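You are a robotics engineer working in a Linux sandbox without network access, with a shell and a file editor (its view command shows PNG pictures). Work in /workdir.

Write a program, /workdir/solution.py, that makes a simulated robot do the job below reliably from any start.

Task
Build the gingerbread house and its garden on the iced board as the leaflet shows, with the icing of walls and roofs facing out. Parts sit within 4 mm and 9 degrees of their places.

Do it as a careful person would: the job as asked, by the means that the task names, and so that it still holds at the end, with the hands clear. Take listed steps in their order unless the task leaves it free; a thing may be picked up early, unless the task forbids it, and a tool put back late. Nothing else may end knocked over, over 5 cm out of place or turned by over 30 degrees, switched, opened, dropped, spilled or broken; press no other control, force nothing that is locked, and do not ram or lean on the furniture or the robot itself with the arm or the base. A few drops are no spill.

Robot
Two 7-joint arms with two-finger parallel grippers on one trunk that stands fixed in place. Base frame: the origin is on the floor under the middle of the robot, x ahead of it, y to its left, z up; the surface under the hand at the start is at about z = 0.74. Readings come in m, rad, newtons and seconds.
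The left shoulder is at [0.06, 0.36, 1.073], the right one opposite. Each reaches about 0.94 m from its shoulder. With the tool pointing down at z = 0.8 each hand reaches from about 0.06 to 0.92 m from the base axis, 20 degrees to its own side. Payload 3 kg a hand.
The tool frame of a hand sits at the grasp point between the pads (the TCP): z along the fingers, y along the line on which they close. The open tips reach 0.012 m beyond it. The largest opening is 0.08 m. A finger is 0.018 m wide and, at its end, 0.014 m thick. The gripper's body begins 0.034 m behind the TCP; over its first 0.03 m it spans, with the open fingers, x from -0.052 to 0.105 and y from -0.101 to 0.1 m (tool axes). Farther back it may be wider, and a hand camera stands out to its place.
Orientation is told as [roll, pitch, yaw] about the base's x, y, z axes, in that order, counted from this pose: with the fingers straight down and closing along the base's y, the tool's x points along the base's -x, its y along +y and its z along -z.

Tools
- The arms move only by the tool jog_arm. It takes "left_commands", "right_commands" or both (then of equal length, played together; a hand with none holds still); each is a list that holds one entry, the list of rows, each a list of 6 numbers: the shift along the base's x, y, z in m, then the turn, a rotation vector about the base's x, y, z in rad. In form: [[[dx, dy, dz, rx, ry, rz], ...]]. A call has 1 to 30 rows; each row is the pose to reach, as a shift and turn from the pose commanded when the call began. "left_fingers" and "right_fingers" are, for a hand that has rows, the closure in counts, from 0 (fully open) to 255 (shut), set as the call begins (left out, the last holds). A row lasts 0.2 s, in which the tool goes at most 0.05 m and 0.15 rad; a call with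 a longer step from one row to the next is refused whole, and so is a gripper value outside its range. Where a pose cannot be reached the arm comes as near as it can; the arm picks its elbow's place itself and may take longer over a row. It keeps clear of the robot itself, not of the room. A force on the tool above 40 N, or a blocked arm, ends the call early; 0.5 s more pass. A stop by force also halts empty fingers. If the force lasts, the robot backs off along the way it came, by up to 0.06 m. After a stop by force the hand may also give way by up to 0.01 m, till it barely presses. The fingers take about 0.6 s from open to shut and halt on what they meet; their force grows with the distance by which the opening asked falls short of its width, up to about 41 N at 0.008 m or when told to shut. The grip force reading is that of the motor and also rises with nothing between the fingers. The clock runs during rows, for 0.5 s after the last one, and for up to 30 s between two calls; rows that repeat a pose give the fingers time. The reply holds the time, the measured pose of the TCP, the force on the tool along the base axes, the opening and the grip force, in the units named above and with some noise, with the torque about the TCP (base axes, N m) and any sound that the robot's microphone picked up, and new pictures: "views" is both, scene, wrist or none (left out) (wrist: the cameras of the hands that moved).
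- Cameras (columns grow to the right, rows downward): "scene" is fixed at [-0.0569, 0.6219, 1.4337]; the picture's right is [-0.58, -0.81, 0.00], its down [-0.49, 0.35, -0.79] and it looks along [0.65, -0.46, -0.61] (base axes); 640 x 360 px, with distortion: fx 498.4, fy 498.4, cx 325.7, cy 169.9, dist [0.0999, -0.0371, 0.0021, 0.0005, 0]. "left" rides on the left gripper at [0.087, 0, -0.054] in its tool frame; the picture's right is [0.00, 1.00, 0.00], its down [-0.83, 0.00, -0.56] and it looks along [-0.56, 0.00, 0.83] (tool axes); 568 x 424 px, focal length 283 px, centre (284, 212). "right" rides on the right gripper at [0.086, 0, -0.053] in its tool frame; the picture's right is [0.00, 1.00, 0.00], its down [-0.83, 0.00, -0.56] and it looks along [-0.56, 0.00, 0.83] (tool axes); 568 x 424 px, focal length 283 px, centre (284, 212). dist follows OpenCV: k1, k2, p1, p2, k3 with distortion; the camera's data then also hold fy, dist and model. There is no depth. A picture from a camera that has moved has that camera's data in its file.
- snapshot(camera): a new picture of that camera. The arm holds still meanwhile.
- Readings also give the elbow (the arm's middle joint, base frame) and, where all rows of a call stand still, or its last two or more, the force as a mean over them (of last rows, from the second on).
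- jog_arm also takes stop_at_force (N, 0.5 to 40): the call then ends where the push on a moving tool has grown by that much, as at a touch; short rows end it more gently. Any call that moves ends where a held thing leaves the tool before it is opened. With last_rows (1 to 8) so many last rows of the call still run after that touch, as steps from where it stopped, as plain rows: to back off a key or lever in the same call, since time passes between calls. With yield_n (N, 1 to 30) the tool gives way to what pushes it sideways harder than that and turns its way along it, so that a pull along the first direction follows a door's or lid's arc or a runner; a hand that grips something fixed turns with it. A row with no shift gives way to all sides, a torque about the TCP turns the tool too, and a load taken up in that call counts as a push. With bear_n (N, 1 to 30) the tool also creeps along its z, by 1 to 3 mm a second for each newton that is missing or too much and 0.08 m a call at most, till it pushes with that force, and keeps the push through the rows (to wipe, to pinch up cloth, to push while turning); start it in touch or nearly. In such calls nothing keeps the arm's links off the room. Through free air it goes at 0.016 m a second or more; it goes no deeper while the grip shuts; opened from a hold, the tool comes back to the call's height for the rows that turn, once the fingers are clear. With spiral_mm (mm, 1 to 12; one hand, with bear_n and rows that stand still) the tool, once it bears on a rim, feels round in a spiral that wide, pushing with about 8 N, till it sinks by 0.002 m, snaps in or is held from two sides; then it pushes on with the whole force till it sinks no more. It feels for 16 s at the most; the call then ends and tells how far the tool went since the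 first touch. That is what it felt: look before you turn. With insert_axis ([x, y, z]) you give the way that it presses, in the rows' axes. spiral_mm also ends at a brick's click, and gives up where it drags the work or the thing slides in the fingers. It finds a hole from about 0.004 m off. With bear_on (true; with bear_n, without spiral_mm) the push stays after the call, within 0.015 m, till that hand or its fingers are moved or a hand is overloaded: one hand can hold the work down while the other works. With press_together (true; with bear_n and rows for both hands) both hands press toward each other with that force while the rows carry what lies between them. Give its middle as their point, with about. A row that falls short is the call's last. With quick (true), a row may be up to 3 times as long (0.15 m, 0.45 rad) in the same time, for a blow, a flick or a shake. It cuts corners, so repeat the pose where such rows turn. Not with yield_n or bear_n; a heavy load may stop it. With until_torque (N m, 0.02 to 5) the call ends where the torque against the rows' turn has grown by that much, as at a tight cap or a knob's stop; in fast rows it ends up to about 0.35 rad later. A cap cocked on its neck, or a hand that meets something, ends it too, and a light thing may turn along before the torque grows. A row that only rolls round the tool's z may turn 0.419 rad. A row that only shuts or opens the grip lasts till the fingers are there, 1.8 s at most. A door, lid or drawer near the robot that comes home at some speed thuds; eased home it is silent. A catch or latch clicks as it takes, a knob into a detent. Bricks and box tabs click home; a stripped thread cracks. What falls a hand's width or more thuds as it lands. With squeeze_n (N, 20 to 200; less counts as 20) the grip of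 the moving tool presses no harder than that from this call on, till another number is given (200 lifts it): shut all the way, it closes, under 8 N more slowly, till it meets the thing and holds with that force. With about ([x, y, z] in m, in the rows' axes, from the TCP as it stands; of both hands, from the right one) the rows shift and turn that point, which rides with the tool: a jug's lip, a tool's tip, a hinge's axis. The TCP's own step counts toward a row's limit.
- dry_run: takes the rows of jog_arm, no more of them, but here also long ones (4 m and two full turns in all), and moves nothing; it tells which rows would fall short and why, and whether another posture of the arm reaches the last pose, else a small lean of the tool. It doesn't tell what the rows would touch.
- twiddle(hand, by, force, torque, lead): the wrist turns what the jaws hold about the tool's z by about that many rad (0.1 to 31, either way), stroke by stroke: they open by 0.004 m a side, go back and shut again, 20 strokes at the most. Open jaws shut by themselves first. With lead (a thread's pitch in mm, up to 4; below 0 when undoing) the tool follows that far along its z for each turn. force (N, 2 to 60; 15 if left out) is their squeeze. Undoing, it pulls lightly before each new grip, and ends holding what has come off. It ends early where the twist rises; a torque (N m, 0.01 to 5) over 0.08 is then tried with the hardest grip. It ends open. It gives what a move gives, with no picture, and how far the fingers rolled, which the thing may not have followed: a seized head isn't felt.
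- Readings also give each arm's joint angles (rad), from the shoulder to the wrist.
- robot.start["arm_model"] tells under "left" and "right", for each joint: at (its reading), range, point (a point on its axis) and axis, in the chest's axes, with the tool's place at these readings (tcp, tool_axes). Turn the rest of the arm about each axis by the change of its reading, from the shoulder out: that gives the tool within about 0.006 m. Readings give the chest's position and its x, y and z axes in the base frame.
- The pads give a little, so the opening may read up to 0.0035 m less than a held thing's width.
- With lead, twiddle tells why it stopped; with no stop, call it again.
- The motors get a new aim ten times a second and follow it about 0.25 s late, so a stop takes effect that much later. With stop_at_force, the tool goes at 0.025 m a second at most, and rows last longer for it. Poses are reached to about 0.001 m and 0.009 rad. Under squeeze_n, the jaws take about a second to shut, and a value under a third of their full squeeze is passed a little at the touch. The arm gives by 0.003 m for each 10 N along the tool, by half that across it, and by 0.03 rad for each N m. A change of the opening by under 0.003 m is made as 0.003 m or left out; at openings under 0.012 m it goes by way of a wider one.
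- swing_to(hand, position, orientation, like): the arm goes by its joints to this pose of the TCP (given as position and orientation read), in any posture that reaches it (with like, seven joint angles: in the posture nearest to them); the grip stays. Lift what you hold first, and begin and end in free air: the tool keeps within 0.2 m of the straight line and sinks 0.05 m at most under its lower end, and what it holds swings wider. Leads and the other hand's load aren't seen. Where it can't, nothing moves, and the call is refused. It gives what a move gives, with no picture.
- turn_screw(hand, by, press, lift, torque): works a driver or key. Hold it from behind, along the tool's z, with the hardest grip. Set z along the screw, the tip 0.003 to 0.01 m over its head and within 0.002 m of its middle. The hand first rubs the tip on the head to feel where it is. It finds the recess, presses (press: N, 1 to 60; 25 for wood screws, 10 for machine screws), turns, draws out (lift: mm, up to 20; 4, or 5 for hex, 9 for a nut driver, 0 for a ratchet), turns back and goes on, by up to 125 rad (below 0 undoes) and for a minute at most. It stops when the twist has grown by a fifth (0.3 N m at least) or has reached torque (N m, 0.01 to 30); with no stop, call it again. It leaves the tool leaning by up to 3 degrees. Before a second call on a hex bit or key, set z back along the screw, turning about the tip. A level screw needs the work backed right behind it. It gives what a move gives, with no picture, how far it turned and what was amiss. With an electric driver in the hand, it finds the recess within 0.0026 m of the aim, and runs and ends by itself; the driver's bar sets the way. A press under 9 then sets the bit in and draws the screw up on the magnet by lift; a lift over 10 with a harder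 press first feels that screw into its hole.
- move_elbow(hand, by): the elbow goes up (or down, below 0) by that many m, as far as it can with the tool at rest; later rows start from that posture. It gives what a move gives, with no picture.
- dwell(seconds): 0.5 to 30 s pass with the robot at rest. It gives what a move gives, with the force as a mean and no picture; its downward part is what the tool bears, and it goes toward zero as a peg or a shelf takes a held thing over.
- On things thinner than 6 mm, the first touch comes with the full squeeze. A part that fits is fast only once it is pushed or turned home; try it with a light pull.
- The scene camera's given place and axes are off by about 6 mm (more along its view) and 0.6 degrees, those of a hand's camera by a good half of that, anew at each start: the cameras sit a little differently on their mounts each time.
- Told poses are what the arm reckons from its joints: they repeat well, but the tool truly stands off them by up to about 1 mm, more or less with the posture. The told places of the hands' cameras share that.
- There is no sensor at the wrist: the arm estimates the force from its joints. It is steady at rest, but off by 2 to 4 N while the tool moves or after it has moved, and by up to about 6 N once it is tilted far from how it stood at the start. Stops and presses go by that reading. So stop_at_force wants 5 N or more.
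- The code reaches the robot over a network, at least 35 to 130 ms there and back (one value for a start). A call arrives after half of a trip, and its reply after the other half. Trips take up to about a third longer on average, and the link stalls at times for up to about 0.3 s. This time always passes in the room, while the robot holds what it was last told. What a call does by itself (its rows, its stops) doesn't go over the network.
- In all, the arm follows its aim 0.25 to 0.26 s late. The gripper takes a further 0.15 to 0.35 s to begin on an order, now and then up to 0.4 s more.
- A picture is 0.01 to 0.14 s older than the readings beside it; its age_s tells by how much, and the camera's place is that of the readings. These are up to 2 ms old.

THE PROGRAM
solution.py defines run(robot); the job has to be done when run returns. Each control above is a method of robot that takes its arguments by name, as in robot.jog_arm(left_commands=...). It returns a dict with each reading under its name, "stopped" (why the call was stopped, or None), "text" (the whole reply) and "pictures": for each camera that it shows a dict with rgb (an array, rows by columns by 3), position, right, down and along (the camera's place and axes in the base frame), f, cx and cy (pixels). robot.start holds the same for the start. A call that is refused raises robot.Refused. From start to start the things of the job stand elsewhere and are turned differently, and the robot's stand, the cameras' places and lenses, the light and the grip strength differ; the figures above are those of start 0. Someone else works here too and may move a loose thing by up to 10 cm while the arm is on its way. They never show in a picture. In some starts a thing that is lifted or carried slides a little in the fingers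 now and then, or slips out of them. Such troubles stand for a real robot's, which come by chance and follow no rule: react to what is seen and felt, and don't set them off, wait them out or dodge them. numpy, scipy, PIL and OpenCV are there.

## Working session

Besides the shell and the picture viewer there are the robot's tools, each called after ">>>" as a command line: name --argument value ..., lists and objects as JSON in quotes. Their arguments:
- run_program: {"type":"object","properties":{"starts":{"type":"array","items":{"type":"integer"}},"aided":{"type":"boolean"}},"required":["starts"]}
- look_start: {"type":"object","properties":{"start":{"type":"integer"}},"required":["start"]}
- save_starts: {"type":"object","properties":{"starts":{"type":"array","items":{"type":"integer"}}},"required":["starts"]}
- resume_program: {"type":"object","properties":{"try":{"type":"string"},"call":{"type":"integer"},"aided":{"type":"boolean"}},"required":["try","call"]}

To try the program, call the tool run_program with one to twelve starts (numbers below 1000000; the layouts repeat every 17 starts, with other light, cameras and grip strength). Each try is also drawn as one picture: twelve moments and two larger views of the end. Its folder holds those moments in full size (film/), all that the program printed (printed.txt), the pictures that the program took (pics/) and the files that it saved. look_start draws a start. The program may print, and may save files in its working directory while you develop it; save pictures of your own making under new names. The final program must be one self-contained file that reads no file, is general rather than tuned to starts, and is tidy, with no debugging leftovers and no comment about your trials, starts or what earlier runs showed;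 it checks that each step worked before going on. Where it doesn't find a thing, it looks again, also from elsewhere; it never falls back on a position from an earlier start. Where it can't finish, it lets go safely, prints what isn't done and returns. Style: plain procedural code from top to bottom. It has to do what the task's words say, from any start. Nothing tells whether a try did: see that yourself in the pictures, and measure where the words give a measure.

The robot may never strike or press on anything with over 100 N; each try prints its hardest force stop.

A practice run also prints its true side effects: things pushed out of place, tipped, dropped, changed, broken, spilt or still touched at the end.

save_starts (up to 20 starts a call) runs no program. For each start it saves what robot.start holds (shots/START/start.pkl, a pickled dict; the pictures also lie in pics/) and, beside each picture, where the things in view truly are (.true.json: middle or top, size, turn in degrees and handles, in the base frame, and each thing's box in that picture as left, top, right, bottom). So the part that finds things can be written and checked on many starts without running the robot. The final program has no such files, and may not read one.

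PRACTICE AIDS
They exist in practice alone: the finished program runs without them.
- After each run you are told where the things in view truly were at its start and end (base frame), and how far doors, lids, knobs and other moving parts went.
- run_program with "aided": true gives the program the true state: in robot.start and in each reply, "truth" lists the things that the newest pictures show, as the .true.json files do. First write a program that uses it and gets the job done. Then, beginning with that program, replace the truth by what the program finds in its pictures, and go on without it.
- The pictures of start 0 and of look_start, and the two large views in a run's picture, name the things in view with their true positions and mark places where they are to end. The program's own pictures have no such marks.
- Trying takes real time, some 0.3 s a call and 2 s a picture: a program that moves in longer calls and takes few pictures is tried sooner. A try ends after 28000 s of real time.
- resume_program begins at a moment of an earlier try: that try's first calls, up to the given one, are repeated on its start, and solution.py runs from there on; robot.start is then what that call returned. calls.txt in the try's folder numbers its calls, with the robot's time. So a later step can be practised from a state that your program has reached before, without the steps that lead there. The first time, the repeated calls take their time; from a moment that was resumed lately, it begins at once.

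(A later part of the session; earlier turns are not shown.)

```bash
cd /workdir && cat src/b_kit.py src/h_corner.py; cat tail_log.py
```

```text
# ---------------------------------------------------------------------------------------------------
# The kit. A plate's frame lies in the middle of its lower edge: x along it, z up, the icing toward -y.
# The board's frame lies in the middle of its iced top: x toward the house, y toward the tall fir.
# ---------------------------------------------------------------------------------------------------

BOARD_HEIGHT = 22 * MM
SLOT_DEPTH = 8 * MM
HOUSE_X = 40
ABOUT_FACE = turn(z=np.pi)
ICING_UP = turn(x=-90 * DEG)
DOOR_SLOT = shift(-27.1 * MM, 5 * MM) @ turn(z=35 * DEG)


def board_shape():
    def ring(points):
        return [(x, -y) for x, y in points]

    rounded = [(sx * (98 + 12 * np.cos(a)), sy * (133 + 12 * np.sin(a)))
               for sx, sy in ((1, 1), (-1, 1), (-1, -1), (1, -1))
               for a in np.linspace(0, np.pi / 2, 5)[::sx * sy]]
    door = carry(DOOR_SLOT, np.array([(x, y, 0) for x, y in rectangle(-13.5, 13.5, -4, 4)]) * MM)[:, :2] / MM
    holes = [ring(door)]
    for s in (1, -1):
        holes += [ring(rectangle(HOUSE_X - 59, HOUSE_X + 59, s * 29, s * 37)),
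                  ring(rectangle(HOUSE_X - 4, HOUSE_X + 4, s * 92, s * 124)),
                  ring(rectangle(-94, -86, s * 55, s * 131)),
                  polygon(10.6, 8, -58, s * 30), polygon(10.6, 8, -92, s * 30)]
    return make_shape([prism([rounded] + holes, -8, 0, "white", LYING), block(-116, 116, -151, 151, -22, -8)], 2 * MM)


def across(*points):
    """Pinches from the left edge to the right edge at these points (x, z) of the right edge."""
    return [((-x, 0, z), (x, 0, z)) for x, z in points]


def both_sides(*pinches):
    """Pinches in a plate's plane, each from a point (x, z) to another, and their mirror images."""
    return list({((s * x0, 0, z0), (s * x1, 0, z1)) for x0, z0, x1, z1 in pinches for s in (1, -1)})


def plate(half, pinches, colour="brown", holes=(), twins=()):
    """A plate. Pinches are pairs of points on its rim for the fingers, and twins are poses that serve as well."""
    return make_shape([prism([mirrored(half)] + list(holes), -3, 3, colour)], colour=colour, plate=True,
                      pinches=sorted(pinches), twins=[np.eye(4), *twins], rests=[ICING_UP, ICING_UP @ ABOUT_FACE])


def arch(radius, z):
    return [(radius * np.sin(a), z + radius * np.cos(a)) for a in np.linspace(0, np.pi / 2, 5)]


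def notch(x, z, depth):
    """An 8 mm notch at x in an edge at height z, with its bevelled mouth, walked toward +x."""
    mouth = z + 1.5 * np.sign(depth)
    return [(x - 5.5, z), (x - 4, mouth), (x - 4, z + depth), (x + 4, z + depth), (x + 4, mouth), (x + 5.5, z)]


def gable(foot, holes=(), pinches=()):
    upper = [(47, 0), (47, 41.5), (63.5, 57.8), (59.2, 62.1), (57.2, 61.8), (50.2, 57.3), (4.5, 103), (4, 101),
             (4, 93), (0, 93)]
    return plate(foot + notch(33, 0, 33.5) + upper, both_sides((45.5, -1.5, 59.2, 62.1), *pinches), holes=holes)


def fir_tip(tiers, top, cut):
    return plate([(0, cut)] + notch(0, 0, cut)[3:] + [(15, 0)] + tiers + [top, (0, top[1])],
                 across(*tiers[1::2]), "green", twins=[ABOUT_FACE])


def fir_foot(tiers, prong, cut):
    raised = [(x, z + 8) for x, z in tiers]
    return plate([(0, 0), (15, 0)] + raised + [prong] + notch(0, prong[1], cut - prong[1])[:2:-1] + [(0, cut)],
                 across((15, 8), *raised[1::2]), "green", twins=[ABOUT_FACE])


def gumdrop(colour):
    ring = [polygon(8.6, 20)]
    return make_shape([prism(ring, 0, 18, colour, LYING), prism(ring, 18, 24.4, colour, LYING, 0.63)],
                      colour=colour, plate=False, pinches=across((8.6, 8), (8.6, 14), (8.6, 18)),
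                      twins=[turn(z=angle * DEG) for angle in range(0, 360, 18)], rests=[np.eye(4)])


def roof():
    knob = [((11 * np.cos(a), -11, 31 + 11 * np.sin(a)), (-11 * np.cos(a), -11, 31 - 11 * np.sin(a)))
            for a in np.arange(0, 180, 30) * DEG]
    return make_shape([block(-62.5, 62.5, -3, 3, 0, 62, "brown"), prism([polygon(11, 20, 0, 31)], -17, -3, "white")],
                      colour="brown", plate=False, pinches=knob + both_sides((0, 0, 0, 62), (25, 0, 25, 62)),
                      twins=[np.eye(4), shift(z=62 * MM) @ turn(y=np.pi)], rests=[ICING_UP])


def chimney():
    """The chimney is soft: a full squeeze would dent it. No pinch brings the cap's rim onto a pad's rear edge."""
    body = prism([mirrored([(0, 9)] + notch(0, 0, 9)[3:] + [(13, 0), (13, 36), (0, 36)])], -11, 11, "brown")
    pinches = across((13, 10), (13, 19), (13.7, 36.5))
    pinches += [((0, -y, z), (0, y, z)) for y, z in ((11, 19), (11.7, 36.5))] + [((0, 0, 0), (0, 0, 39.7))]
    return make_shape([body, block(-13.7, 13.7, -11.7, 11.7, 36, 39.7, "white")], colour="brown", plate=False,
                      pinches=pinches, twins=[np.eye(4), ABOUT_FACE], rests=[np.eye(4)], soft=True)


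def rack_shape(x0, x1):
    rails = [block(x0, x1, -10, -4, 0, 12, "brown"), block(x0, x1, 4, 10, 0, 12, "brown")]
    return make_shape(rails + [block(x0, x1, -4, 4, 0, 4, "brown")], 2 * MM)


TALL_TIERS = [(15, 14.5), (29, 14.5), (16, 38.5), (24, 38.5), (13, 62.5), (18.5, 62.5)]
SHORT_TIERS = [(15, 10.5), (25, 10.5), (14, 28), (20.7, 28), (11.5, 44.5), (16, 44.5)]
BOARD = board_shape()
LEAFLET = make_shape([block(-210, 210, 0, 3, 0, 297, "any")], 3 * MM)
LEAFLET_LEAN = turn(z=-90 * DEG) @ turn(x=-30 * DEG)
LEAFLET_BOUND = shift(0.13, 0, -BOARD_HEIGHT) @ LEAFLET_LEAN    # the leaflet stands no nearer to the board than this
UNSEEN_HEIGHT = 0.11                                            # nothing else on the table is taller than this
SHAPES = {
    "side wall": plate([(0, 0), (58, 0), (58, 74)] + notch(43, 74, -33.5)[::-1] + [(0, 74)],
                       both_sides((0, 0, 0, 74), (14, 0, 14, 74), (28, 0, 28, 74), (52, 0, 52, 74)),
                       holes=[rectangle(8, 26, 32, 52.5), rectangle(-26, -8, 32, 52.5)]),
    "door gable": gable(arch(13, 30) + [(13, 0)], pinches=[(13, 18, 47, 18), (13, 8, 47, 8)]),
    "window gable": gable([(0, 0)], [polygon(10.3, 12, 0, 60)]),
    "door": plate([(0, 0), (12.5, 0)] + arch(12.5, 37.2)[::-1],
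                  across((12.5, 10), (12.5, 20), (12.5, 32)) + both_sides((0, 0, 0, 49.7)), "red", twins=[ABOUT_FACE]),
    "roof": roof(),
    "ridge": plate([(0, 0)] + notch(43, 0, 8) + [(60, 0), (60, 38), (14.5, 38), (12.5, 33), (0, 33)],
                   both_sides((0, 0, 0, 33), (25, 0, 25, 38), (52, 0, 52, 38)), twins=[ABOUT_FACE]),
    "chimney": chimney(),
    "tall fir foot": fir_foot(TALL_TIERS, (8.5, 87), 43.5),
    "short fir foot": fir_foot(SHORT_TIERS, (8.5, 65), 33),
    "tall fir tip": fir_tip(TALL_TIERS, (2, 92), 37),
    "short fir tip": fir_tip(SHORT_TIERS, (2, 66), 26),
    "red gumdrop": gumdrop("red"),
    "yellow gumdrop": gumdrop("yellow"),
    "fence": plate([(0, 0), (37, 0), (37, 33), (30, 40), (23, 33), (23, 24), (17, 24), (17, 33), (10, 40), (3, 33),
                    (3, 24), (0, 24)], both_sides((10, 0, 10, 40), (30, 0, 30, 40)) + across((37, 12), (37, 24)),
                   twins=[ABOUT_FACE]),
}


def step(name, kind, place, heading, rise, rests_on=(), lean=0, covers=()):
    """A step of the leaflet: a part's place on the board, and from how high it has to come straight down."""
    pose = shift(*np.array(place) * MM) @ turn(z=heading * DEG) @ turn(x=lean * DEG)
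    return dict(name=name, kind=kind, pose=pose, rise=rise * MM, rests_on=rests_on, needs={*rests_on, *covers})


WALLS, GABLES = ("left wall", "right wall"), ("front gable", "rear gable")
STEPS = [
    step("left wall", "side wall", (HOUSE_X, 33, -8), 180, 8),
    step("right wall", "side wall", (HOUSE_X, -33, -8), 0, 8),
    step("rear gable", "window gable", (HOUSE_X + 43, 0, 0), 90, 66, WALLS),
    step("front gable", "door gable", (HOUSE_X - 43, 0, 0), -90, 66, WALLS),
    step("door", "door", (-27.1, 5, -8), 35, 8),
    step("left roof", "roof", (HOUSE_X, 52, 59.3), 180, 8, GABLES, -45),
    step("right roof", "roof", (HOUSE_X, -52, 59.3), 0, 8, GABLES, -45),
    step("ridge", "ridge", (HOUSE_X, 0, 84.2), 0, 22, GABLES),
    step("chimney", "chimney", (HOUSE_X, 0, 108.3), 90, 15, ("ridge",), covers=("left roof", "right roof")),
    step("tall fir foot", "tall fir foot", (HOUSE_X, 108, -8), -90, 8),
    step("short fir foot", "short fir foot", (HOUSE_X, -108, -8), -90, 8),
    step("tall fir tip", "tall fir tip", (HOUSE_X, 108, 0), 0, 79, ("tall fir foot",)),
    step("short fir tip", "short fir tip", (HOUSE_X, -108, 0), 0, 57, ("short fir foot",)),
    step("left red gumdrop", "red gumdrop", (-58, 30, -8), 0, 8),
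    step("right red gumdrop", "red gumdrop", (-58, -30, -8), 0, 8),
    step("left yellow gumdrop", "yellow gumdrop", (-92, 30, -8), 0, 8),
    step("right yellow gumdrop", "yellow gumdrop", (-92, -30, -8), 0, 8),
    step("left fence", "fence", (-90, 93, -8), -90, 8),
    step("right fence", "fence", (-90, -93, -8), -90, 8),
]
# ---------------------------------------------------------------------------------------------------
# Getting at a part that lies in a corner, or leans on something
# ---------------------------------------------------------------------------------------------------

def leaning_tools(job, count, lean):
    """Random rotations of the tool, with the fingers down but for a lean of about that much."""
    tools = np.tile(np.eye(4), (count, 1, 1))
    leans = Rotation.from_rotvec(job.random.normal(0, lean, (count, 3)) * (1, 1, 0))
    headings = Rotation.from_euler("z", job.random.uniform(0, 2 * np.pi, (count, 1)))
    tools[:, :3, :3] = (leans * headings).as_matrix() @ FINGERS_DOWN
    return tools


def rough_grip(job, part, points, tool):
    """The grip of the tool once it is centred on the part's points and clear of the floor, if that would hold."""
    for count in range(3):
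        local = carry(inverse(tool), points)
        inset = pad_inset(local)
        if np.sum(inset > 2 * MM) < 4:
            return None
        low, high = local[inset > 0, 1].min(), local[inset > 0, 1].max()
        tool = tool @ shift(y=(low + high) / 2)
        tips = carry(tool, box_corners(hand_boxes(high - low + SPARE)[[0, 3]]))
        lack = (floor_height(job, tips) + 1.5 * MM - tips[:, 2]).max()
        if lack <= 0 or count == 2:
            break
        tool = shifted(tool, (lack + 0.1 * MM) * UP)
    width, grip = high - low, inverse(part["pose"]) @ tool
    slope = max(reach[inset > -2 * MM].max() - reach[inset > 2 * MM].max() for reach in (local[:, 1], -local[:, 1]))
    one, other = [local[(inset > 0) & (np.abs(local[:, 1] - end) < 0.7 * MM), ::2] for end in (low, high)]
    slant = np.linalg.norm(one[:, None] - other, axis=2).min() / max(width, MM)
    if 5 * MM < width < 74 * MM and slope < 2.3 * MM and slant < 0.45 and only_pads_touch(part["shape"], grip, width):
        lever = np.linalg.norm(carry(inverse(grip), part["shape"]["middle"])[::2])
        shallow = max(one[:, 1].min(), other[:, 1].min(), 4 * MM) - 4 * MM
        return SimpleNamespace(grip=grip, width=width, cost=3 * slant + 400 * slope + 25 * lever + 250 * shallow)
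    return None


def rough_plan(job, part):
    """A plan that gets the part up somehow, to lay it down in the open, or None."""
    points = carry(part["pose"], np.vstack([part["shape"]["edges"][::2, :3], part["shape"]["skin"]]))
    around, holds = surroundings(job, [part]), []
    stops = [make_stop(part["pose"], 10 * MM, spare, cost) for spare, cost in ((SPARE, 0), (6 * MM, 1))]
    for _ in range(5):
        tools = leaning_tools(job, 6000, 0.35)
        tools[:, :3, 3] = job.random.choice(points, len(tools)) - tools[:, :3, 2] * job.random.uniform(0, 7 * MM, (len(tools), 1))
        grips = [grip for grip in (rough_grip(job, part, points, tool) for tool in tools) if grip]
        holds += all_holds(job, grips, stops, around)
        if len(holds) > 20:
            break
    if not holds:
        return None
    return SimpleNamespace(first=SimpleNamespace(rough=True, **vars(min(holds, key=lambda hold: hold.cost))), last=None)


def laying_poses(job, hand):
    """Poses of the tool in which its load is just over a free spot of the table, the best for it to lie in first."""
    shape, around = job.held[hand]["shape"], surroundings(job, other_than=hand)
    boxes, tools = hand_boxes(job.width[hand] + SPARE), leaning_tools(job, 4000, 0.5)
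    tools = shifted(tools, table_spots(job, len(tools)) - (tools @ job.in_hand[hand] @ shift(*shape["middle"]))[:, :3, 3])
    load, lowest = lowest_corner(shape, tools @ job.in_hand[hand]), placed_points(tools, box_corners(boxes))[..., 2].min(1)
    fall = np.maximum(load - lowest + 2 * MM, 0)
    tools[:, 2, 3] += job.table + fall - load
    poses = tools @ job.in_hand[hand]
    tilt = np.arccos(np.clip(np.max([poses[:, 2, :3] @ rest[2, :3] for rest in shape["rests"]], 0), -1, 1))
    joints, strain = solve_joints(job.arms[hand], tools)
    cost = 2 * tilt + 150 * fall + strain + np.linalg.norm(tools[:, :2, 3] - job.aim[hand][:2, 3], axis=1)
    balls = link_balls(job.arms[hand], joints)
    free = [(cost[k] + 3 * crowding(around, poses[k], shape), k) for k in np.argsort(cost)[:400] if np.isfinite(cost[k])
            and all(boxes_clearance(without_floor(around), tools[k] @ shift(z=-back), boxes) > 8 * MM for back in (0, STAND_OFF))
            and links_clearance(around, balls[k]) > 10 * MM]
    return [tools[k] for _, k in sorted(free)[:12]]


def pushing_ways(job, part, around):
    """The free ways by which the part can slide. Those after which it is easiest to take come first."""
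    shape, ways = part["shape"], []
    skin = carry(part["pose"], shape["skin"][::2])
    loose = KDTree(np.vstack([carry(thing["pose"], thing["shape"]["skin"])
                              for thing in [job.leaflet] + resting_parts(job) if thing is not part]))
    for way in [length * turn(z=angle * DEG)[:3, 0] for length in (0.035, 0.06) for angle in range(0, 360, 30)]:
        moved = dict(part, pose=shifted(part["pose"], way))
        ahead, out = middle_of(moved)[:2] - job.board["pose"][:2, 3]
        gaps = [loose.query(skin + share * way)[0].min() for share in np.linspace(0, 1.1, 12)]
        blocked = np.diff([intrusion(job, shape, each["pose"], [part]) for each in (part, moved)])[0] > 0.01
        if ahead > -0.15 and abs(out) < 0.5 and min(gaps) > min(gaps[0] - MM, 3 * MM) and not blocked:
            ways.append((len(all_holds(job, grips_of(shape), source_stops(job, moved), around)) + gaps[-1], way))
    return [way for _, way in sorted(ways, key=lambda pair: -pair[0])]


def fingers_behind(job, part, way, opening):
    """Poses of the tool with one finger's tip low down behind the part."""
    tools, middle, forth = leaning_tools(job, 3000, 0.27), middle_of(part), unit(way)
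    skin, floor = carry(part["pose"], part["shape"]["skin"]), floor_height(job, middle)
    tip, other = [placed_points(tools, box_corners(box[None])) for box in hand_boxes(opening)[[0, 3]]]
    both = np.concatenate([tip, other], 1)
    front = tip if opening else both
    places = middle - front.mean(1)
    places += np.outer((skin @ forth).min() - 5 * MM - places @ forth - (front @ forth).max(1), forth)
    places[:, 2] = floor + 2.5 * MM - both[..., 2].min(1)
    return shifted(tools, places)[tip[..., 2].min(1) - both[..., 2].min(1) < min(0.15 * np.ptp(skin[:, 2]), 5 * MM)]


def pushing_plan(job, part):
    """How a finger can slide a part out of a corner in which it cannot be taken, or None."""
    around, whole = [near(surroundings(job, without), middle_of(part), 0.4) for without in ([part], [])]
    back = shift(z=-STAND_OFF)
    hand = min(HANDS, key=lambda each: np.linalg.norm(job.arms[each]["points"][0] - middle_of(part)))
    for way, opening in product(pushing_ways(job, part, around), (0, FULL_OPENING)):
        starts, stroke = fingers_behind(job, part, way, opening), way + 5 * MM * unit(way)
        joints, cost = solve_joints(job.arms[hand], starts)
        for moved in (starts @ back, shifted(starts, stroke), shifted(starts, stroke) @ back):
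            cost += solve_joints(job.arms[hand], moved, joints)[1]
        balls = link_balls(job.arms[hand], joints)
        for k in np.argsort(cost)[:np.isfinite(cost).sum()]:
            tests = [(whole, starts[k] @ shift(z=-share * STAND_OFF)) for share in (0, 0.5, 1)]
            tests += [(around, shifted(starts[k], share * stroke) @ last) for share in (0.5, 1) for last in (np.eye(4), back)]
            if (all(boxes_clearance(zone, tool, hand_boxes(opening), 5 * MM) > 0.5 * MM for zone, tool in tests)
                    and links_clearance(around, balls[k]) > 10 * MM):
                return SimpleNamespace(hand=hand, opening=opening, start=starts[k], stroke=stroke)
    return None
import pickle,time,traceback,json
np.set_printoptions(suppress=True,linewidth=200,precision=2)
LOG=open('log.txt','w');CNT=[0];JOB=[None];ONLY=globals().get('ONLY',99);SAVE=globals().get('SAVE',True)
def log(*a):
    j=JOB[0];print(f"[{CNT[0]} {j.reading['t'] if j else 0:.0f}s]",*a,file=LOG,flush=True)
def slim(v): return {k:x for k,x in v.items() if k not in('image','maps','depth','known','gains','edges')}
def state(job):
    return dict(parts=[(p['kind'],p['pose']) for p in job.parts],held={h:[i for i,p in enumerate(job.parts) if p is job.held[h]] for h in HANDS},in_hand=dict(job.in_hand),width=dict(job.width),board=job.board and job.board['pose'],table=job.table,
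      leaflet=job.leaflet and job.leaflet['pose'],racks=[(f['pose'],f['shape']['box']) for f in job.fixtures[2:]],mount=job.mount,offset=job.offset,bias=job.bias,sag=dict(job.sag),balance=job.balance,lens=job.lens,arms=job.arms,aim=dict(job.aim),setbacks=job.setbacks,
      reading={k:v for k,v in job.reading.items() if k!='pictures'},calls=CNT[0])
def dump(name,job,views=(),**k):
    if SAVE:
        vs=[]
        for v in views:
            v=slim(v);p=dict(v['picture']);p['rgb']=cv2.imencode('.jpg',p['rgb'][...,::-1],[1,97,cv2.IMWRITE_JPEG_SAMPLING_FACTOR,cv2.IMWRITE_JPEG_SAMPLING_FACTOR_444])[1];v['picture']=p;vs.append(v)
        pickle.dump(dict(state(job),views=vs,**k),open(f'd{CNT[0]:04d}_{name}.pkl','wb'))
def tw(T): t=to_twist(T);return f"{(t[:3]*1000).round(1)}{np.degrees(t[3:]).round(1)}"
def rel(a,b): return f"{((a[:3,3]-b[:3,3])*1000).round(1)}{np.degrees(rotation_vector(a@inverse(b))).round(1)}"
def tru(job,part,pose):
    T=[t for t in job.reading.get('truth') or [] if part['kind'].split()[-1] in t['name']]
    if not T: return ''
    c=carry(pose,part['shape']['corners']);c=(c.min(0)+c.max(0))/2;t=min(T,key=lambda t:np.linalg.norm(c-t['centre']))
    return f" TRUE{((np.array(t['centre'])-c)*1000).round(1)} yaw{t['yaw']} tilt{t['tilt']}"
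def desc(h,base=None):
    T=(h.stop.pose if base is None else base)@h.grip if base is not None or hasattr(h,'stop') else h.grip
    return f"{h.hand[0]} w{h.width*1000:.0f} p{(h.grip[:3,3]*1000).round().astype(int)} z{T[:3,2].round(2)} c{h.cost:.1f}"+(f" g{h.gap*1000:.1f} s{h.stop.cost:.1f}" if hasattr(h,'gap') else '')
def wrap(name,before=None,after=None):
    f=globals()[name]
    def g(*a,**k):
        c=before(*a,**k) if before else None;t0=time.process_time()
        r=f(*a,**k)
        if after: after(r,time.process_time()-t0,*a,**k)
        return r
    globals()[name]=g
class Spy:
    def __init__(s,r): s.r=r;s.start=r.start;s.Refused=r.Refused
    def __getattr__(s,n):
        def f(**k):
            CNT[0]+=1;r=getattr(s.r,n)(**k)
            if n=='jog_arm' and r['stopped']:
                h='left' if 'left_commands' in k else 'right';log('  STOP',h,r['stopped'][:70],'F',r[h+'_ft_force'],'at',r[h+'_position'])
            return r
        return f
GOAL=[None]
wrap('find_plan',None,lambda P,t,job,part,stops,without=():log("  try without",[p["kind"] for p in without],bool(P)) if without else (dump('plan',job,part=[i for i,p in enumerate(job.parts) if p is part][0],stops=stops),log('PLAN',part['kind'],f'{t:.0f}s',P and (desc(P.first)+' > '+(desc(P.last)+(' GOAL' if any(P.last.stop is s for s in stops) else ' REST') if P.last else 'MEET '+desc(P.taker,P.meeting)+str(P.meeting[:3,3]))))))
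wrap('pushing_plan',None,lambda P,t,job,part:log('PUSH',part['kind'],f'{t:.0f}s',P and (P.hand,P.opening,tw(P.start),P.stroke*1000)))
wrap('rough_plan',None,lambda P,t,job,part:log('ROUGH',part['kind'],f'{t:.0f}s',P and desc(P.first)))
wrap('set_down',lambda job,hand:log('SETDOWN',hand))
wrap('glance_over',None,lambda r,t,job,*a:job.doubts and log('  DOUBTS',job.doubts,f'{t:.0f}s'))
wrap('put',lambda job,part,hold:GOAL.__setitem__(0,hold.stop.pose))
wrap('watch',None,lambda r,t,job,hold,*a:log('  watch',job.watching and tw(job.watching[1]@job.lens[job.watching[0]])))
def _hb(job,hand,views): PRE[0]=shifted(tool_pose(job,hand),job.sag[hand])@job.in_hand[hand]
def _held(r,t,job,hand,views):
    p=job.held[hand];fit=TR[0];dump('held',job,views,hand=hand,fit=fit.pose,start=PRE[0])
    g=GOAL[0] if GOAL[0] is not None else fit.pose
    log(f"  held s{fit.sureness:.2f} n{fit.evidence} {TR[1]} ch",rel(fit.pose,PRE[0]),'goal',rel(fit.pose,nearest_twin(p['shape'],fit.pose,g)),tru(job,p,fit.pose))
PRE=[None];TR=[None,None,None];ALL=[]
wrap('fit_held',_hb,_held)
def _tr(r,t,job,shape,pose,*a): TR[:]=r,('stay' if r is ALL[0] else f'MOVED from {ALL[0].sureness:.2f}')+f'/{len(ALL)}',pose;LAST[0]=(r,pose)
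wrap('tracked_fit',lambda *a:ALL.clear(),_tr)
LAST=[None]
wrap('judged_fit',None,lambda r,t,shape,pose,*a,**k:(LAST.__setitem__(0,(r,pose)),ALL.append(r) if len(ALL)<30 else 0))
def _tv(v,t,job,hand): VIEWS.append(v);del VIEWS[:-2]
VIEWS=[];wrap('take_view',None,_tv)
def _co(job,part,hold,tool):
    r,p=LAST[0];dump('grip',job,VIEWS[-1:],fit=r.pose,start=p,kind=part['kind']);log(f"  grip s{r.sureness:.2f} c{r.colour:.1f} n{r.evidence} {TR[1]}",rel(r.pose,p),tru(job,part,r.pose))
wrap('close_on',_co,lambda r,t,job,part,hold,tool:log('  opening',job.reading[hold.hand+'_opening'],'F',job.reading[hold.hand+'_ft_force']))
def _cp(r,t,job,part,hand):
    dump('placed',job,VIEWS);log('  PLACED',part['kind'],f's{TR[0].sureness:.2f} n{TR[0].evidence} {TR[1]}',part['pose'] is not None and (rel(part['pose'],nearest_twin(part['shape'],part['pose'],GOAL[0]))+tru(job,part,part['pose'])))
wrap('check_placed',None,_cp)
_review=review
def review(job,part,views,doubt):
    old=part['pose'];_review(job,part,views,doubt)
    if part['pose'] is not old: log('  REVIEW',part['kind'],'lost' if part['pose'] is None else rel(part['pose'],old),f"s{LAST[0][0].sureness:.2f}")
wrap('search_near',lambda job,point,views:dump('near',job,views,point=point),lambda r,t,job,point,views:log('  NEAR',point,f'{t:.0f}s missing',[p['kind'] for p in missing_parts(job)],len(r)))
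wrap('search_table',lambda job:dump('table',job,job.overview),lambda r,t,job:log('  TABLE',f'{t:.0f}s missing',[p['kind'] for p in missing_parts(job)],len(r)))
wrap('calibrate',lambda job,views,things,r:len(things)>1 and dump('calib',job,views),lambda r,t,job,views,things,re:log('  CALIB',f'{r:.2f} {t:.0f}s',tw(things[0]['pose']),[(tw(job.mount[h]),(job.offset[h]*1000).round(1),(job.bias[h]*1000).round(1)) for h in HANDS]))
wrap('search',None,lambda r,t,job,shape,*a:log('    search',[k for k in SHAPES if SHAPES[k] is shape][0],r and f"s{r.sureness:.2f} {tw(r.pose)}") if job.fixtures[2:] and not job.overview or r is None or r.sureness<.6 else None)
_init=Trouble.__init__
def _ti(s,*a):
    _init(s,*a);log('TROUBLE',*a,LAST[0] and f"s{LAST[0][0].sureness:.2f} n{LAST[0][0].evidence}")
    if JOB[0].board: dump('trouble',JOB[0],VIEWS,fit=LAST[0] and LAST[0][0].pose)
Trouble.__init__=_ti
wrap('new_job',None,lambda job,t,robot:JOB.__setitem__(0,job))
T0=time.time()
def _wo(job,step):
    if STEPS.index(step)>=ONLY if False else [s['name'] for s in STEPS].index(step['name'])>=ONLY: raise SystemError('only')
    if time.time()-T0>globals().get('CAP',9999): log('CAP');raise SystemError('cap')
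    log('STEP',step['name'])
wrap('work_on',_wo)
_run=run
def run(robot):
    t0=time.time()
    try: _run(Spy(robot))
    except SystemError: pass
    except Exception: log(traceback.format_exc());print(traceback.format_exc()[-600:])
    job=JOB[0];dump('end',job);print(f'{CNT[0]} calls {time.time()-t0:.0f}s real {time.process_time():.0f}s cpu {__import__("resource").getrusage(0).ru_maxrss>>10}MB')
    if job.board:
        for st in STEPS:
            ps=[p for p in job.parts if p['kind']==st['kind'] and p['pose'] is not None];g=job.board['pose']@st['pose']
            if ps: p=min(ps,key=lambda p:misfit(p['shape'],p['pose'],g)[0]);log('END',st['name'],rel(p['pose'],nearest_twin(p['shape'],p['pose'],g)))
```

```bash
cd /workdir && cat lg.sh; ls runs/020_start129 | head -5; grep -n "STEP door" runs/020_start129/log.txt | head -3; ./lg.sh 020_start129 225 345 200 | head -70
```

```text
#!/bin/bash
# lg.sh run from to
awk -v a=${2:-0} -v b=${3:-99999} '{n=substr($1,2)+0; if(n>=a&&n<=b)print}' runs/$1/log.txt | sed -E 's/\[ +/[/g; s/ +\]/]/g; s/  +/ /g; s/stopped in row ([0-9]+) \([a-z]+ hand\): the force on the tool/r\1/; s/-0\. /0 /g; s/ yaw(-?[0-9]+)\.0/ y\1/' | cut -c1-${4:-170}
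calls.txt
d0068_calib.pkl
d0068_plan.pkl
d0068_table.pkl
d0074_grip.pkl
50:[214 362s] STEP door
59:[246 425s] STEP door
65:[268 481s] STEP door
[227 398s] opening 0.0065 F [0.8, 1.3, 0.5]
[235 412s] held s0.90 n171 MOVED from 0.76/2 ch [-0.5 0.8 0.4][3. -0.1 -0.] goal [-0.1 1.2 29.][3.3 0.1 -0.1] TRUE[0.2 0.8 0.1] y90 tilt0
[239 417s] held s0.89 n167 stay/1 ch [0.2 0.2 0.2][0 0.1 0.] goal [-0.2 0.1 11.1][0.2 0.2 0.1] TRUE[0.2 1. -0.5] y90 tilt3
[242 420s] held s0.91 n122 stay/1 ch [-0.3 0 -0.][0 0. -0.] goal [-0.2 0.3 1.8][0.2 0.2 0.1] TRUE[0.2 0.8 -1.2] y90 tilt3
[246 425s] PLACED door s0.81 n179 MOVED from 0.60/2 [0 0.1 0.][0. 0. 1.5] TRUE[0.2 -0.2 0.7] y91 tilt0
[246 425s] STEP door
[246 425s] PLAN door 1s l w6 p[-7 0 45] z[0.02 -0.71 -0.71] c0.8 g8.0 s0.0 > l w6 p[-7 0 45] z[0.58 0.41 -0.71] c1.4 g4.0 s0.0 GOAL
[259 461s] watch [366. 316. 909.3][108.4 -62.4 76.3]
[260 462s] grip s0.93 c1.0 n116 MOVED from 0.24/2 [1.4 -1.3 0.][-0.3 0. -0.3] TRUE[-1.3 1. 0.7] y91 tilt0
[264 470s] opening 0.0059 F [-0.5, -0.2, 0.1]
[268 481s] TROUBLE the left hand finds no way s0.93 n116
[268 481s] STEP door
[268 481s] PLAN door 0s l w6 p[-7 0 45] z[0.71 0. -0.71] c0.0 > l w6 p[-7 0 45] z[0.58 0.41 -0.71] c1.5 g4.1 s0.0 GOAL
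[298 481s] TROUBLE the left hand finds no way s0.93 n116
[298 481s] STEP door
[298 481s] PLAN door 0s l w6 p[-7 0 45] z[0.71 0. -0.71] c0.0 > l w6 p[-7 0 45] z[0.58 0.41 -0.71] c2.5 g4.1 s0.0 GOAL
[328 481s] TROUBLE the left hand finds no way s0.93 n116
[328 481s] STEP door
[328 481s] PLAN door 0s l w6 p[-7 0 45] z[0.71 0. -0.71] c0.0 > l w6 p[-7 0 45] z[0.58 0.41 -0.71] c3.5 g4.1 s0.0 GOAL
```

```bash
cd /workdir && cat kd.py; cat ks.py; cat dev.py
```

```text
# kinematic replay from dumps: python kd.py run:call ...
import sys
__name__='x';exec(open('/workdir/ks.py').read())
for a in sys.argv[1:]:
    run,n=a.split(':');job,vs,d=load(run,f'{int(n):04d}_plan');job.robot=Fake(job);PART[0]=job.parts[d['part']];job.setbacks={h:[] for h in HANDS}
    st=[s for s in ready_steps(job) if s['kind']==PART[0]['kind']][0];EV.clear();t=time.time()
    for leg in range(8):
        if st['name'] in done_steps(job): break
        try: work_on(job,st)
        except Stuck as e: EV.append('STUCK');break
        except Trouble as e: EV.append('!'+str(e)[:40])
    _p(a,'OK  ' if st['name'] in done_steps(job) else 'FAIL',st['name'],*EV,f'{time.time()-t:.0f}s',flush=True)
# kinematic drop test: python ks.py first last [kinds]
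exec(open('/workdir/dev.py').read())
import sys,os,traceback
V=int(os.environ.get('V',0))
BASES=['014_start0','014_start9','014_start14','014_start22','014_start36','018_start104','019_start122','019_start126','019_start124','019_start134']+os.environ.get('B','').split()
class Fake:
    Refused=KeyError
    def __init__(s,job): s.job=job;s.cmd=dict(job.aim);s.w=dict.fromkeys(HANDS,0);s.r=dict(job.reading,stopped=None);s.t=0
    def setp(s,h,T,J):
        s.r[h+'_position']=T[:3,3]-s.job.bias[h];s.r[h+'_orientation']=Rotation.from_matrix(T[:3,:3]@FINGERS_DOWN).as_euler('xyz');s.r[h+'_joint angles']=J
    def jog_arm(s,**k):
        h='left' if 'left_commands' in k else 'right';c=s.cmd[h];J=np.array(s.r[h+'_joint angles']);rows=np.array(k[h+'_commands'][0]);s.t+=.2*len(rows)+.7
        for r in rows[np.unique(np.linspace(len(rows)-1,0,max(1,int(np.linalg.norm(rows[-1]*(30,30,30,4,4,4))))).astype(int))]:
            T=frame((turn(*r[3:])@c)[:3,:3],c[:3,3]+r[:3]);J2,cost=solve_joints(s.job.arms[h],T[None],J[None],'ranges')
            if not np.isfinite(cost[0]): break
            J=J2[0];s.cmd[h]=T;s.setp(h,T,J)
        if h+'_fingers' in k: s.r[h+'_opening']=max(.08*(1-k[h+'_fingers']/255),s.w[h]);s.r[h+'_grasp_force']=5
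        return dict(s.r)
    def dry_run(s,**k): return dict(text='')
    def swing_to(s,hand,like,**k): s.r[hand+'_joint angles']=like;return dict(s.r)
def take_view(job,hand): job.robot.t+=1;return {}
def in_scene(job,v,w=()): return v
def on_board(job,v): return dict(sag=np.zeros(3))
def tracked_fit(job,shape,pose,*a): return SimpleNamespace(pose=pose,sureness=1,evidence=100,colour=1)
def glance_over(*a): pass
def look_after(job,part,lost):
    if lost:
        T=part['pose'];rests=RESTS[1:3] if part['shape']['plate'] or part['kind']=='roof' else RESTS
        part['pose']=settled(job,part['shape'],settle(job,part,middle_of(part)[:2],job.random,T[:3,:3]))
def find_parts(job,p): pass
EV=[]
def wrap(name,before=None,after=None):
    f=globals()[name]
    def g(*a,**k):
        if before: before(*a,**k)
        r=f(*a,**k)
        if after: after(r,*a,**k)
        return r
    globals()[name]=g
wrap('close_on',lambda job,part,hold,tool:job.robot.w.__setitem__(hold.hand,hold.width))
wrap('let_go',lambda job,hand,*a:job.robot.w.__setitem__(hand,0))
def _m(job,part,P):
    EV.append(('' if part is PART[0] else part['kind']+':')+P.first.hand[0]+f'{P.first.width*1e3:.0f}'+('>put' if P.last and floor_height(job,P.last.stop.pose[:3,3])>job.table else '>rest' if P.last else '>rough' if hasattr(P.first,'rough') else '>meet')+(f"(g{min(h.gap for h in(P.first,P.last) if hasattr(h,'gap'))*1e3:.0f})" if hasattr(P.first,'gap') else ''))
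    if V: print(desc(P.first) if hasattr(P.first,'stop') else '',P.last and desc(P.last))
wrap('move_part',_m)
wrap('push',lambda *a:EV.append('push'));wrap('set_down',lambda *a:EV.append('setdown'))
_p=print
def print(*a,**k): EV.append('!'+str(a[0])[:40]) if a and isinstance(a[0],Trouble) else _p(*a,**k)
PART=[None]
def settle(job,part,xy,rng,R0=None):
    sh=part['shape'];P=np.vstack([carry(t['pose'],t['shape']['skin']) for t in standing_things(job) if t is not part]);H=np.full((400,400),job.table,np.float32)
    ij=np.rint((P[:,:2]-xy)/.002+200).astype(int);ok=((ij>=0)&(ij<400)).all(1);np.maximum.at(H,tuple(ij[ok].T),P[ok,2]);H=cv2.dilate(H,np.ones((2,2),np.uint8))
    S=sh['skin'][::3]-sh['middle'];R=(turn(z=rng.uniform(0,6.28))@RESTS[rng.choice([1,2] if sh['plate'] or part['kind']=='roof' else 6)])[:3,:3];R=R if R0 is None else R0;xy0=xy;xy=xy.copy()
    def z(R,xy):
        p=S@R.T;ij=np.clip(np.rint((p[:,:2]+xy-xy0)/.002+200).astype(int),0,399);return (H[tuple(ij.T)]-p[:,2]).max()
    b=z(R,xy)
    for sc in np.geomspace(.3,.005,500):
        R2=turn(*rng.normal(0,sc,2),0)[:3,:3]@R;xy2=xy+rng.normal(0,sc*.004,2);c=z(R2,xy2)
        if c<b-2e-5: R,b,xy=R2,c,xy2
    return frame(R,np.r_[xy,b])@shift(*-sh['middle'])
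def setup(seed,kinds=None):
    rng=np.random.default_rng(seed);base=BASES[rng.integers(len(BASES))]
    job,_,d=load(base,os.path.basename(sorted(glob.glob(f'runs/{base}/d*_plan.pkl'))[0])[1:-4]);job.setbacks={h:[] for h in HANDS}
    n=rng.choice([i for i,s in enumerate(STEPS) if not kinds or any(k in s['kind'] for k in kinds)])
    for i,st in enumerate(STEPS):
        goal=job.board['pose']@st['pose']
        part=min([p for p in job.parts if p['kind']==st['kind'] and 'done' not in p],key=lambda p:np.linalg.norm((p['pose']-goal)[:3,3]-(0,np.sign(st['pose'][1,3]),0)))
        if i==n: break
        part['pose']=goal;part['done']=1
    if not os.environ.get('NODROP'):
        xy=part['pose'][:2,3]+rng.uniform(0,1)*(goal-part['pose'])[:2,3]+rng.normal(0,.03,2);part['pose']=settled(job,part['shape'],settle(job,part,xy,rng))
    job.robot=Fake(job);PART[0]=part
    return job,part,st,base
if __name__=='__main__':
  seeds=range(int(sys.argv[1]),int(sys.argv[2])) if sys.argv[1].isdigit() else map(int,sys.argv[2].split(','))
  for seed in seeds:
    job,part,st,base=setup(seed,sys.argv[3].split(',') if len(sys.argv)>3 else None);EV.clear();t=time.time();m=carry(inverse(job.board['pose']),middle_of(part))*1e3
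    tilt=np.degrees(np.arccos(min(1,np.abs(part['pose'][2,:3]).max())))
    for leg in range(8):
        if st['name'] in done_steps(job): break
        try: work_on(job,st)
        except Stuck as e: EV.append('STUCK');break
        except Trouble as e: EV.append('!'+str(e)[:40])
        except Exception: _p(traceback.format_exc());break
    _p(seed,base[9:],'OK  ' if st['name'] in done_steps(job) else 'FAIL',st['name'],m.round().astype(int),f't{tilt:.0f}',*EV,f'{time.time()-t:.0f}s',flush=True)
import glob,pickle,time,json
for f in sorted(glob.glob('/workdir/src/*.py')): exec(compile(open(f).read(),f,'exec'))
np.set_printoptions(suppress=True,linewidth=170,precision=3)
def mk(pic,bal=np.ones(3),M=np.eye(4)): return with_known(make_view(pic,bal),[])
def ld(f): return pickle.load(open(f,'rb'))
def truthpose(t):
    n=t['name'].replace('gingerbread ','');c=np.array(t['centre']);y=t['yaw']*DEG
    if n=='roof': return n,shift(c[0],c[1],0.743)@turn(z=y+90*DEG)@turn(x=-90*DEG)@shift(z=-0.031)
    if n=='gumdrop': return 'red gumdrop',shift(c[0],c[1],0.74)
    return n,shift(c[0],c[1],t['foot_top_z'][0])@turn(z=y)
def overlay(v,items,k=3,crop=None,creases=False,pad=25):
    im=cv2.resize(np.clip(v['image'],0,255).astype(np.uint8),None,fx=k,fy=k,interpolation=cv2.INTER_CUBIC);al=[]
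    for sh,T in items:
        e=visible_edges(sh,T,v,creases);px=project(v,carry(T,e['rows'][:,:3]));al.append(px)
        for p,o in zip(px,e['outline']): cv2.circle(im,tuple(np.round((p+0.5)*k-0.5).astype(int)),0 if k<3 else 1,(0,255,255) if o else (255,255,0),-1)
    if crop and sum(map(len,al)):
        al=np.vstack(al);a=np.maximum(al.min(0)-pad,0).astype(int)*k;b=(al.max(0)+pad).astype(int)*k;im=im[a[1]:b[1],a[0]:b[0]]
    return im[::-1,::-1]
def sheet(ims,name,W=1700):
    rows=[];cur=[];w=0
    for im in ims:
        if cur and w+im.shape[1]>W: rows.append(cur);cur=[];w=0
        cur.append(im);w+=im.shape[1]
    rows.append(cur);out=np.zeros((sum(max(i.shape[0] for i in r) for r in rows),max(sum(i.shape[1] for i in r) for r in rows),3),np.uint8);y=0
    for r in rows:
        x=0
        for im in r: out[y:y+im.shape[0],x:x+im.shape[1]]=im;x+=im.shape[1]
        y+=max(i.shape[0] for i in r)
    cv2.imwrite(f'/workdir/pics/{name}.png',out[...,::-1])
ML=from_twist(np.array([2.1,-1.8,3.9,-1.4,1.2,-0.6])/1000);MR=from_twist(np.array([1.1,-4.9,6.4,-3.7,2.4,1.3])/1000)
def v9(n,h):
    d=ld(f'runs/009_start59/{n}.pkl');return mk(d['pic'],[1/1.06,1,1/.965] if h=='l' else [1,1,1],ML if h=='l' else MR),d
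def tool(r,h): return frame(Rotation.from_euler('xyz',r[h+'_orientation']).as_matrix()@np.diag([-1.,1,-1]),r[h+'_position'])
def truths(s):
    out=[]
    for f in glob.glob(f'/workdir/shots/{s%17}/pics/*.true.json'):
        for t in json.load(open(f))['things']:
            if not any(t['name']==o['name'] and t['centre']==o['centre'] for o in out): out.append(t)
    return out
def survey(s):
    d=ld(sorted(glob.glob(f'/workdir/runs/*_start{s}/survey.pkl'))[-1])
    full=lambda v: dict(v,**{k:x for k,x in make_view(v['picture'],d['balance'][v['hand']]).items() if k in('image','maps')})
    job=SimpleNamespace(robot=None,reading=d['reading'],table=d['board'][2,3]-BOARD_HEIGHT,board=dict(shape=BOARD,pose=d['board']),parts=[],held=dict.fromkeys(HANDS),in_hand={},random=np.random.default_rng(1),arms=d['arms'],mount=d['mount'],balance=d['balance'],lens=d['lens'])
    job.bias={h:np.zeros(3) for h in HANDS};job.offset=dict(job.bias);job.fixtures=[job.board];job.aim={h:tool_pose(job,h) for h in HANDS}
    return job,[full(v) for v in d['close']],[full(v) for v in d['views']]
def img(v,k=1): return cv2.resize(np.clip(v['image'],0,255).astype(np.uint8)[::-1,::-1],None,fx=k,fy=k,interpolation=cv2.INTER_AREA)
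def scene(s):
    job,c,v=survey(s);F=ld(f'found{s}.pkl');job.fixtures.append(dict(shape=LEAFLET,pose=F[-1][1],margin=3*MM))
    job.parts=[dict(kind=k,shape=SHAPES[k],pose=settled(job,SHAPES[k],T)) for k,T in F[:-1]];job.fixtures+=racks_under(job,job.parts)
    job.setbacks={h:[] for h in HANDS};job.stands=[];job.width={}
    return job
def desc(h,base=None):
    T=(h.stop.pose if base is None else base)@h.grip
    return f"{h.hand[0]} w{h.width*1000:.0f} p{(h.grip[:3,3]*1000).round().astype(int)} z{T[:3,2].round(2)} c{h.cost:.1f}"+(f" g{h.gap*1000:.1f} s{h.stop.cost:.1f}" if hasattr(h,'gap') else '')
def upto(s,n):
    job=scene(s)
    for i,st in enumerate(STEPS):
        goal=job.board['pose']@st['pose']
        part=min([p for p in job.parts if p['kind']==st['kind'] and 'done' not in p],key=lambda p:np.linalg.norm((p['pose']-goal)[:3,3]-(0,np.sign(st['pose'][1,3]),0)))
        if part['shape']['plate']: job.stands.append(shift(*part['pose'][:2,3],job.table+RACK_FLOOR)@turn(z=np.arctan2(part['pose'][1,0],part['pose'][0,0])))
        if i==n: return job,part,st,goal
        part['pose']=goal;part['done']=1
def load(run,n):
    f=sorted(glob.glob(f'/workdir/runs/{run}/d{n:04d}_*.pkl' if isinstance(n,int) else f'/workdir/runs/{run}/d{n}*.pkl'))[0];d=ld(f)
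    job=SimpleNamespace(robot=None,random=np.random.default_rng(1),watching=None,overview=[],doubts=[],**{k:d[k] for k in('reading','table','in_hand','width','mount','balance','lens','arms','aim','setbacks')})
    for h in HANDS: job.arms[h].setdefault('ranges',np.array(ld('/workdir/shots/0/start.pkl')['arm_model'][h]['range']))
    for k in('offset','bias','sag'): setattr(job,k,d.get(k,{h:np.zeros(3) for h in HANDS}))
    job.parts=[dict(kind=k,shape=SHAPES[k],pose=T) for k,T in d['parts']];job.held={h:job.parts[i[0]] if i else None for h,i in d['held'].items()}
    job.board=dict(shape=BOARD,pose=d['board']);job.leaflet=dict(shape=LEAFLET,pose=d['leaflet'],margin=3*MM);job.fixtures=[job.leaflet,job.board]
    for T,b in d['racks']: job.fixtures.append(dict(shape=rack_shape(b[0,0]/MM,b[1,0]/MM),pose=T))
    vs=[]
    for v in d['views']:
        p=dict(v['picture'],rgb=cv2.imdecode(v['picture']['rgb'],1)[...,::-1]);m=make_view(p,job.balance[v['hand']]);vs.append(dict(v,picture=p,image=m['image'],maps=m['maps']))
    return job,vs,d
def tw(T): t=to_twist(T);return f"{(t[:3]*1000).round(1)}{np.degrees(t[3:]).round(1)}"
def rel(a,b): return f"{((a[:3,3]-b[:3,3])*1000).round(1)}{np.degrees(rotation_vector(a@inverse(b))).round(1)}"
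def fixstops(st):
    for s in st:
        if not hasattr(s,'drag'): s.drag=(0,0,0)
        if not hasattr(s,'rest'): s.rest=s.pose
    return st
```

```bash
cd /workdir && sed -n 262,272p runs/020_start129/calls.txt | cut -c1-200; cat build.py; cat x_crush.py | head -30; ./lg.sh 020_start129 420 520 200 | head -30
```

```text
262 467.4 s jog_arm
263 469.0 s jog_arm
264 469.8 s jog_arm
265 471.7 s jog_arm
266 475.1 s dry_run
267 476.1 s jog_arm
268 481.3 s jog_arm
269 484.1 s dry_run
270 484.3 s dry_run
271 484.6 s dry_run
272 484.9 s dry_run
import glob,sys
s=''.join(open(f).read().rstrip('\n')+'\n\n\n' for f in sorted(glob.glob('/workdir/src/*.py'))).rstrip('\n')+'\n'
for t in sys.argv[1:]: s+='\n\n'+open(t).read()
compile(s,'solution.py','exec');open('/workdir/solution.py','w').write(s);print(len(s.splitlines()),'lines')
def run(robot):
    job=new_job(robot);T=robot.start['truth']
    ch=[t for t in T if 'chimney' in t['name']]
    if not ch: print('no chimney');return
    t=ch[0];hand='left' if t['centre'][1]>0 else 'right'
    P=shift(t['centre'][0],t['centre'][1],.74)@turn(z=t['yaw']*DEG)
    def tool(axis,z):
        c=[P@shift(z=z*MM)@turn(z=(a+(90 if axis=='x' else 0))*DEG)@frame(FINGERS_DOWN) for a in (0,180)]
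        return min(c,key=lambda q:abs(rotation_vector(q@frame(FINGERS_DOWN))[2]))
    def rd(): return f"{job.reading[hand+'_opening']*1000:.1f}/{job.reading[hand+'_grasp_force']:.0f}"
    def raw(counts,n=1,sq=20):
        job.reading=robot.jog_arm(squeeze_n=sq,**{hand+'_commands':[[[0]*6]*n]},**({hand+'_fingers':counts} if counts is not None else {}));return rd()
    cnt=lambda w:int(round(255*(1-w/80)))
    def size():
        v=take_view(job,hand);g=np.stack(np.meshgrid(np.arange(-25,25,.1),np.arange(-25,25,.1),39.7),-1)[:,:,0]*MM
        im=sample(v['image'],project(v,carry(P,g))).min(2);m=(im>(im[240:260,240:260].mean()+np.median(im[:20]))/2).astype(np.uint8)
        n,l=cv2.connectedComponents(m);m=l==l[250,250]
        return f"[{np.median(m.sum(1)[200:300])/10:.1f}x{np.median(m.sum(0)[200:300])/10:.1f}]"
    follow(job,hand,[shifted(tool('y',36),.2*UP)],.04)
    for axis,two in (('x',1),('y',1),('x',0),('y',0)):
        w={'x':27.2,'y':23.2}[axis];raw(cnt(w+12),4);at=tool(axis,33);up=shifted(at,.055*UP)
        follow(job,hand,[up],.03);out=[size()]
        for k,d in enumerate((2,2,2,1,3,2)):
            follow(job,hand,[shifted(at,at[:3,1]*MM*(0,1.5,-1.5)[k%3])],.02)
            if two: raw(cnt(w+3))
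            out+=[raw(cnt(w-d))];raw(cnt(w+12),3);follow(job,hand,[shifted(at,.02*UP)],.02)
        follow(job,hand,[up],.02)
        print(axis,two,*out,size())
[424 543s] watch [348.9 190.2 904.6][0.1 110.1 -0.1]
[426 544s] held s0.79 n172 stay/2 ch [0. 0.1 0.1][0. 0 -0.] goal [0.2 -1. 28.5][0. -0.1 0.2] TRUE[-0.4 0.7 0.2] y-90 tilt0
[429 548s] held s0.69 n188 MOVED from 0.52/5 ch [0.1 0.5 0.1][2. 0 -0.] goal [0.7 1.1 11.][2. -0.2 0.2] TRUE[-0.9 0.2 -0.1] y-90 tilt0
[433 552s] held s0.69 n153 stay/5 ch [0 0.1 -0.][0. 0 0.] goal [0.2 -0.2 0.8][0 -0.1 -0.] TRUE[-0.4 -0.1 -0.2] y-90 tilt2
[437 557s] PLACED door s0.70 n207 MOVED from 0.61/5 [0 -0.8 0.][0 0 0.] TRUE[-0.2 0.4 0.7] y-90 tilt0
[437 557s] STEP door
[437 557s] PLAN door 11s l w6 p[0 0 37] z[0. 0 -1.] c0.0 g8.0 s0.0 > l w6 p[0 0 37] z[0. 0. -1.] c0.0 g8.0 s0.0 REST
[442 576s] watch [523.7 6.3 922.3][5.6 129.4 54.9]
[443 577s] grip s0.86 c1.0 n112 MOVED from 0.74/2 [0.5 1.6 -0.1][-0.1 -0.3 0.2] TRUE[-0.6 -1.2 0.8] y-90 tilt0
[447 584s] opening 0.0051 F [2.6, 0.8, 3.8]
[452 590s] held s0.67 n155 MOVED from 0.57/5 ch [0.6 -2.2 -0.2][-3.3 0 -0.1] goal [0.3 -2.8 27.7][-3.2 0 0.] TRUE[-1.5 -0.6 0.4] y-90 tilt0
[456 594s] held s0.66 n155 stay/5 ch [0.1 -0.1 0.1][0 0 -0.] goal [0. 0.1 10.9][0. 0.2 0.] TRUE[-1.3 -0.4 -0.2] y-90 tilt3
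[459 598s] held s0.76 n116 MOVED from 0.67/2 ch [-0.5 -0.7 -0.1][-0.6 0.1 0.1] goal [0.4 -1.1 1.1][-0.7 0.2 0.2] TRUE[-0.6 -0.4 -0.3] y-90 tilt3
[463 603s] PLACED door s0.73 n205 MOVED from 0.48/5 [-0.1 -0.5 0.][0 0 -0.4] TRUE[-0.1 0.2 0.7] y-90 tilt0
[463 603s] STEP door
[463 603s] PLAN door 11s l w6 p[0 0 37] z[0 0 -1.] c0.0 g8.0 s0.0 > l w6 p[0 0 37] z[0. 0. -1.] c0.0 g8.0 s0.0 REST
[467 617s] watch [523.7 6.3 922.3][5.6 129.4 54.9]
[468 619s] grip s0.67 c1.0 n116 stay/5 [0. 0. -0.][0. -0.1 -0.] TRUE[-0.1 0.2 0.7] y-90 tilt0
[472 627s] opening 0.0047 F [2.0, -0.4, 0.4]
[477 632s] held s0.60 n154 MOVED from 0.39/5 ch [0.3 1.5 0.6][-0.2 -0.1 -0.1] goal [0.2 0.3 29.1][-0.5 0. -0.4] TRUE[-0.5 0.3 -1.4] y-90 tilt0
[480 635s] held s0.71 n145 MOVED from 0.54/5 ch [-0.6 -1.3 -1.9][-1.8 0.3 0.] goal [-0.7 -1.1 9.3][-2.3 0.3 -0.4] TRUE[-0.6 0.1 0.6] y-90 tilt0
[484 638s] held s0.64 n150 stay/5 ch [0.1 -0.1 0.1][0 0. -0.] goal [0.4 0 10.8][0 0.2 0.1] TRUE[-0.7 -0.3 0.9] y-90 tilt2
[487 642s] held s0.72 n123 stay/5 ch [0.2 -0.1 0.1][0 0. -0.] goal [0.1 0.3 0.9][0 0.2 0.1] TRUE[-0.4 0.3 0.8] y-90 tilt2
[491 647s] PLACED door s0.64 n198 MOVED from 0.37/5 [-0.8 0.6 0.][0 0. -2.9] TRUE[0.6 0.1 0.7] y-90 tilt0
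[491 647s] STEP door
[491 647s] PLAN door 10s l w6 p[0 0 37] z[0 0 -1.] c0.0 g8.0 s0.0 > l w6 p[0 0 37] z[0. 0. -1.] c0.0 g8.0 s0.0 REST
[496 662s] watch [462.6 48.5 874.9][20.3 115. 52.4]
[497 663s] grip s0.50 c1.0 n114 stay/6 [0.1 0. -0.][0. 0. 0.] TRUE[0.5 0. 0.7] y-90 tilt0
[501 671s] opening 0.0046 F [1.0, 0.3, 0.0]
[506 676s] held s0.56 n160 MOVED from 0.39/5 ch [0.8 -0.4 -0.3][-2.6 0 -0.1] goal [0.1 -1.5 29.2][-3. 0.3 -0.] TRUE[-1.5 0.2 0.8] y-90 tilt0
```

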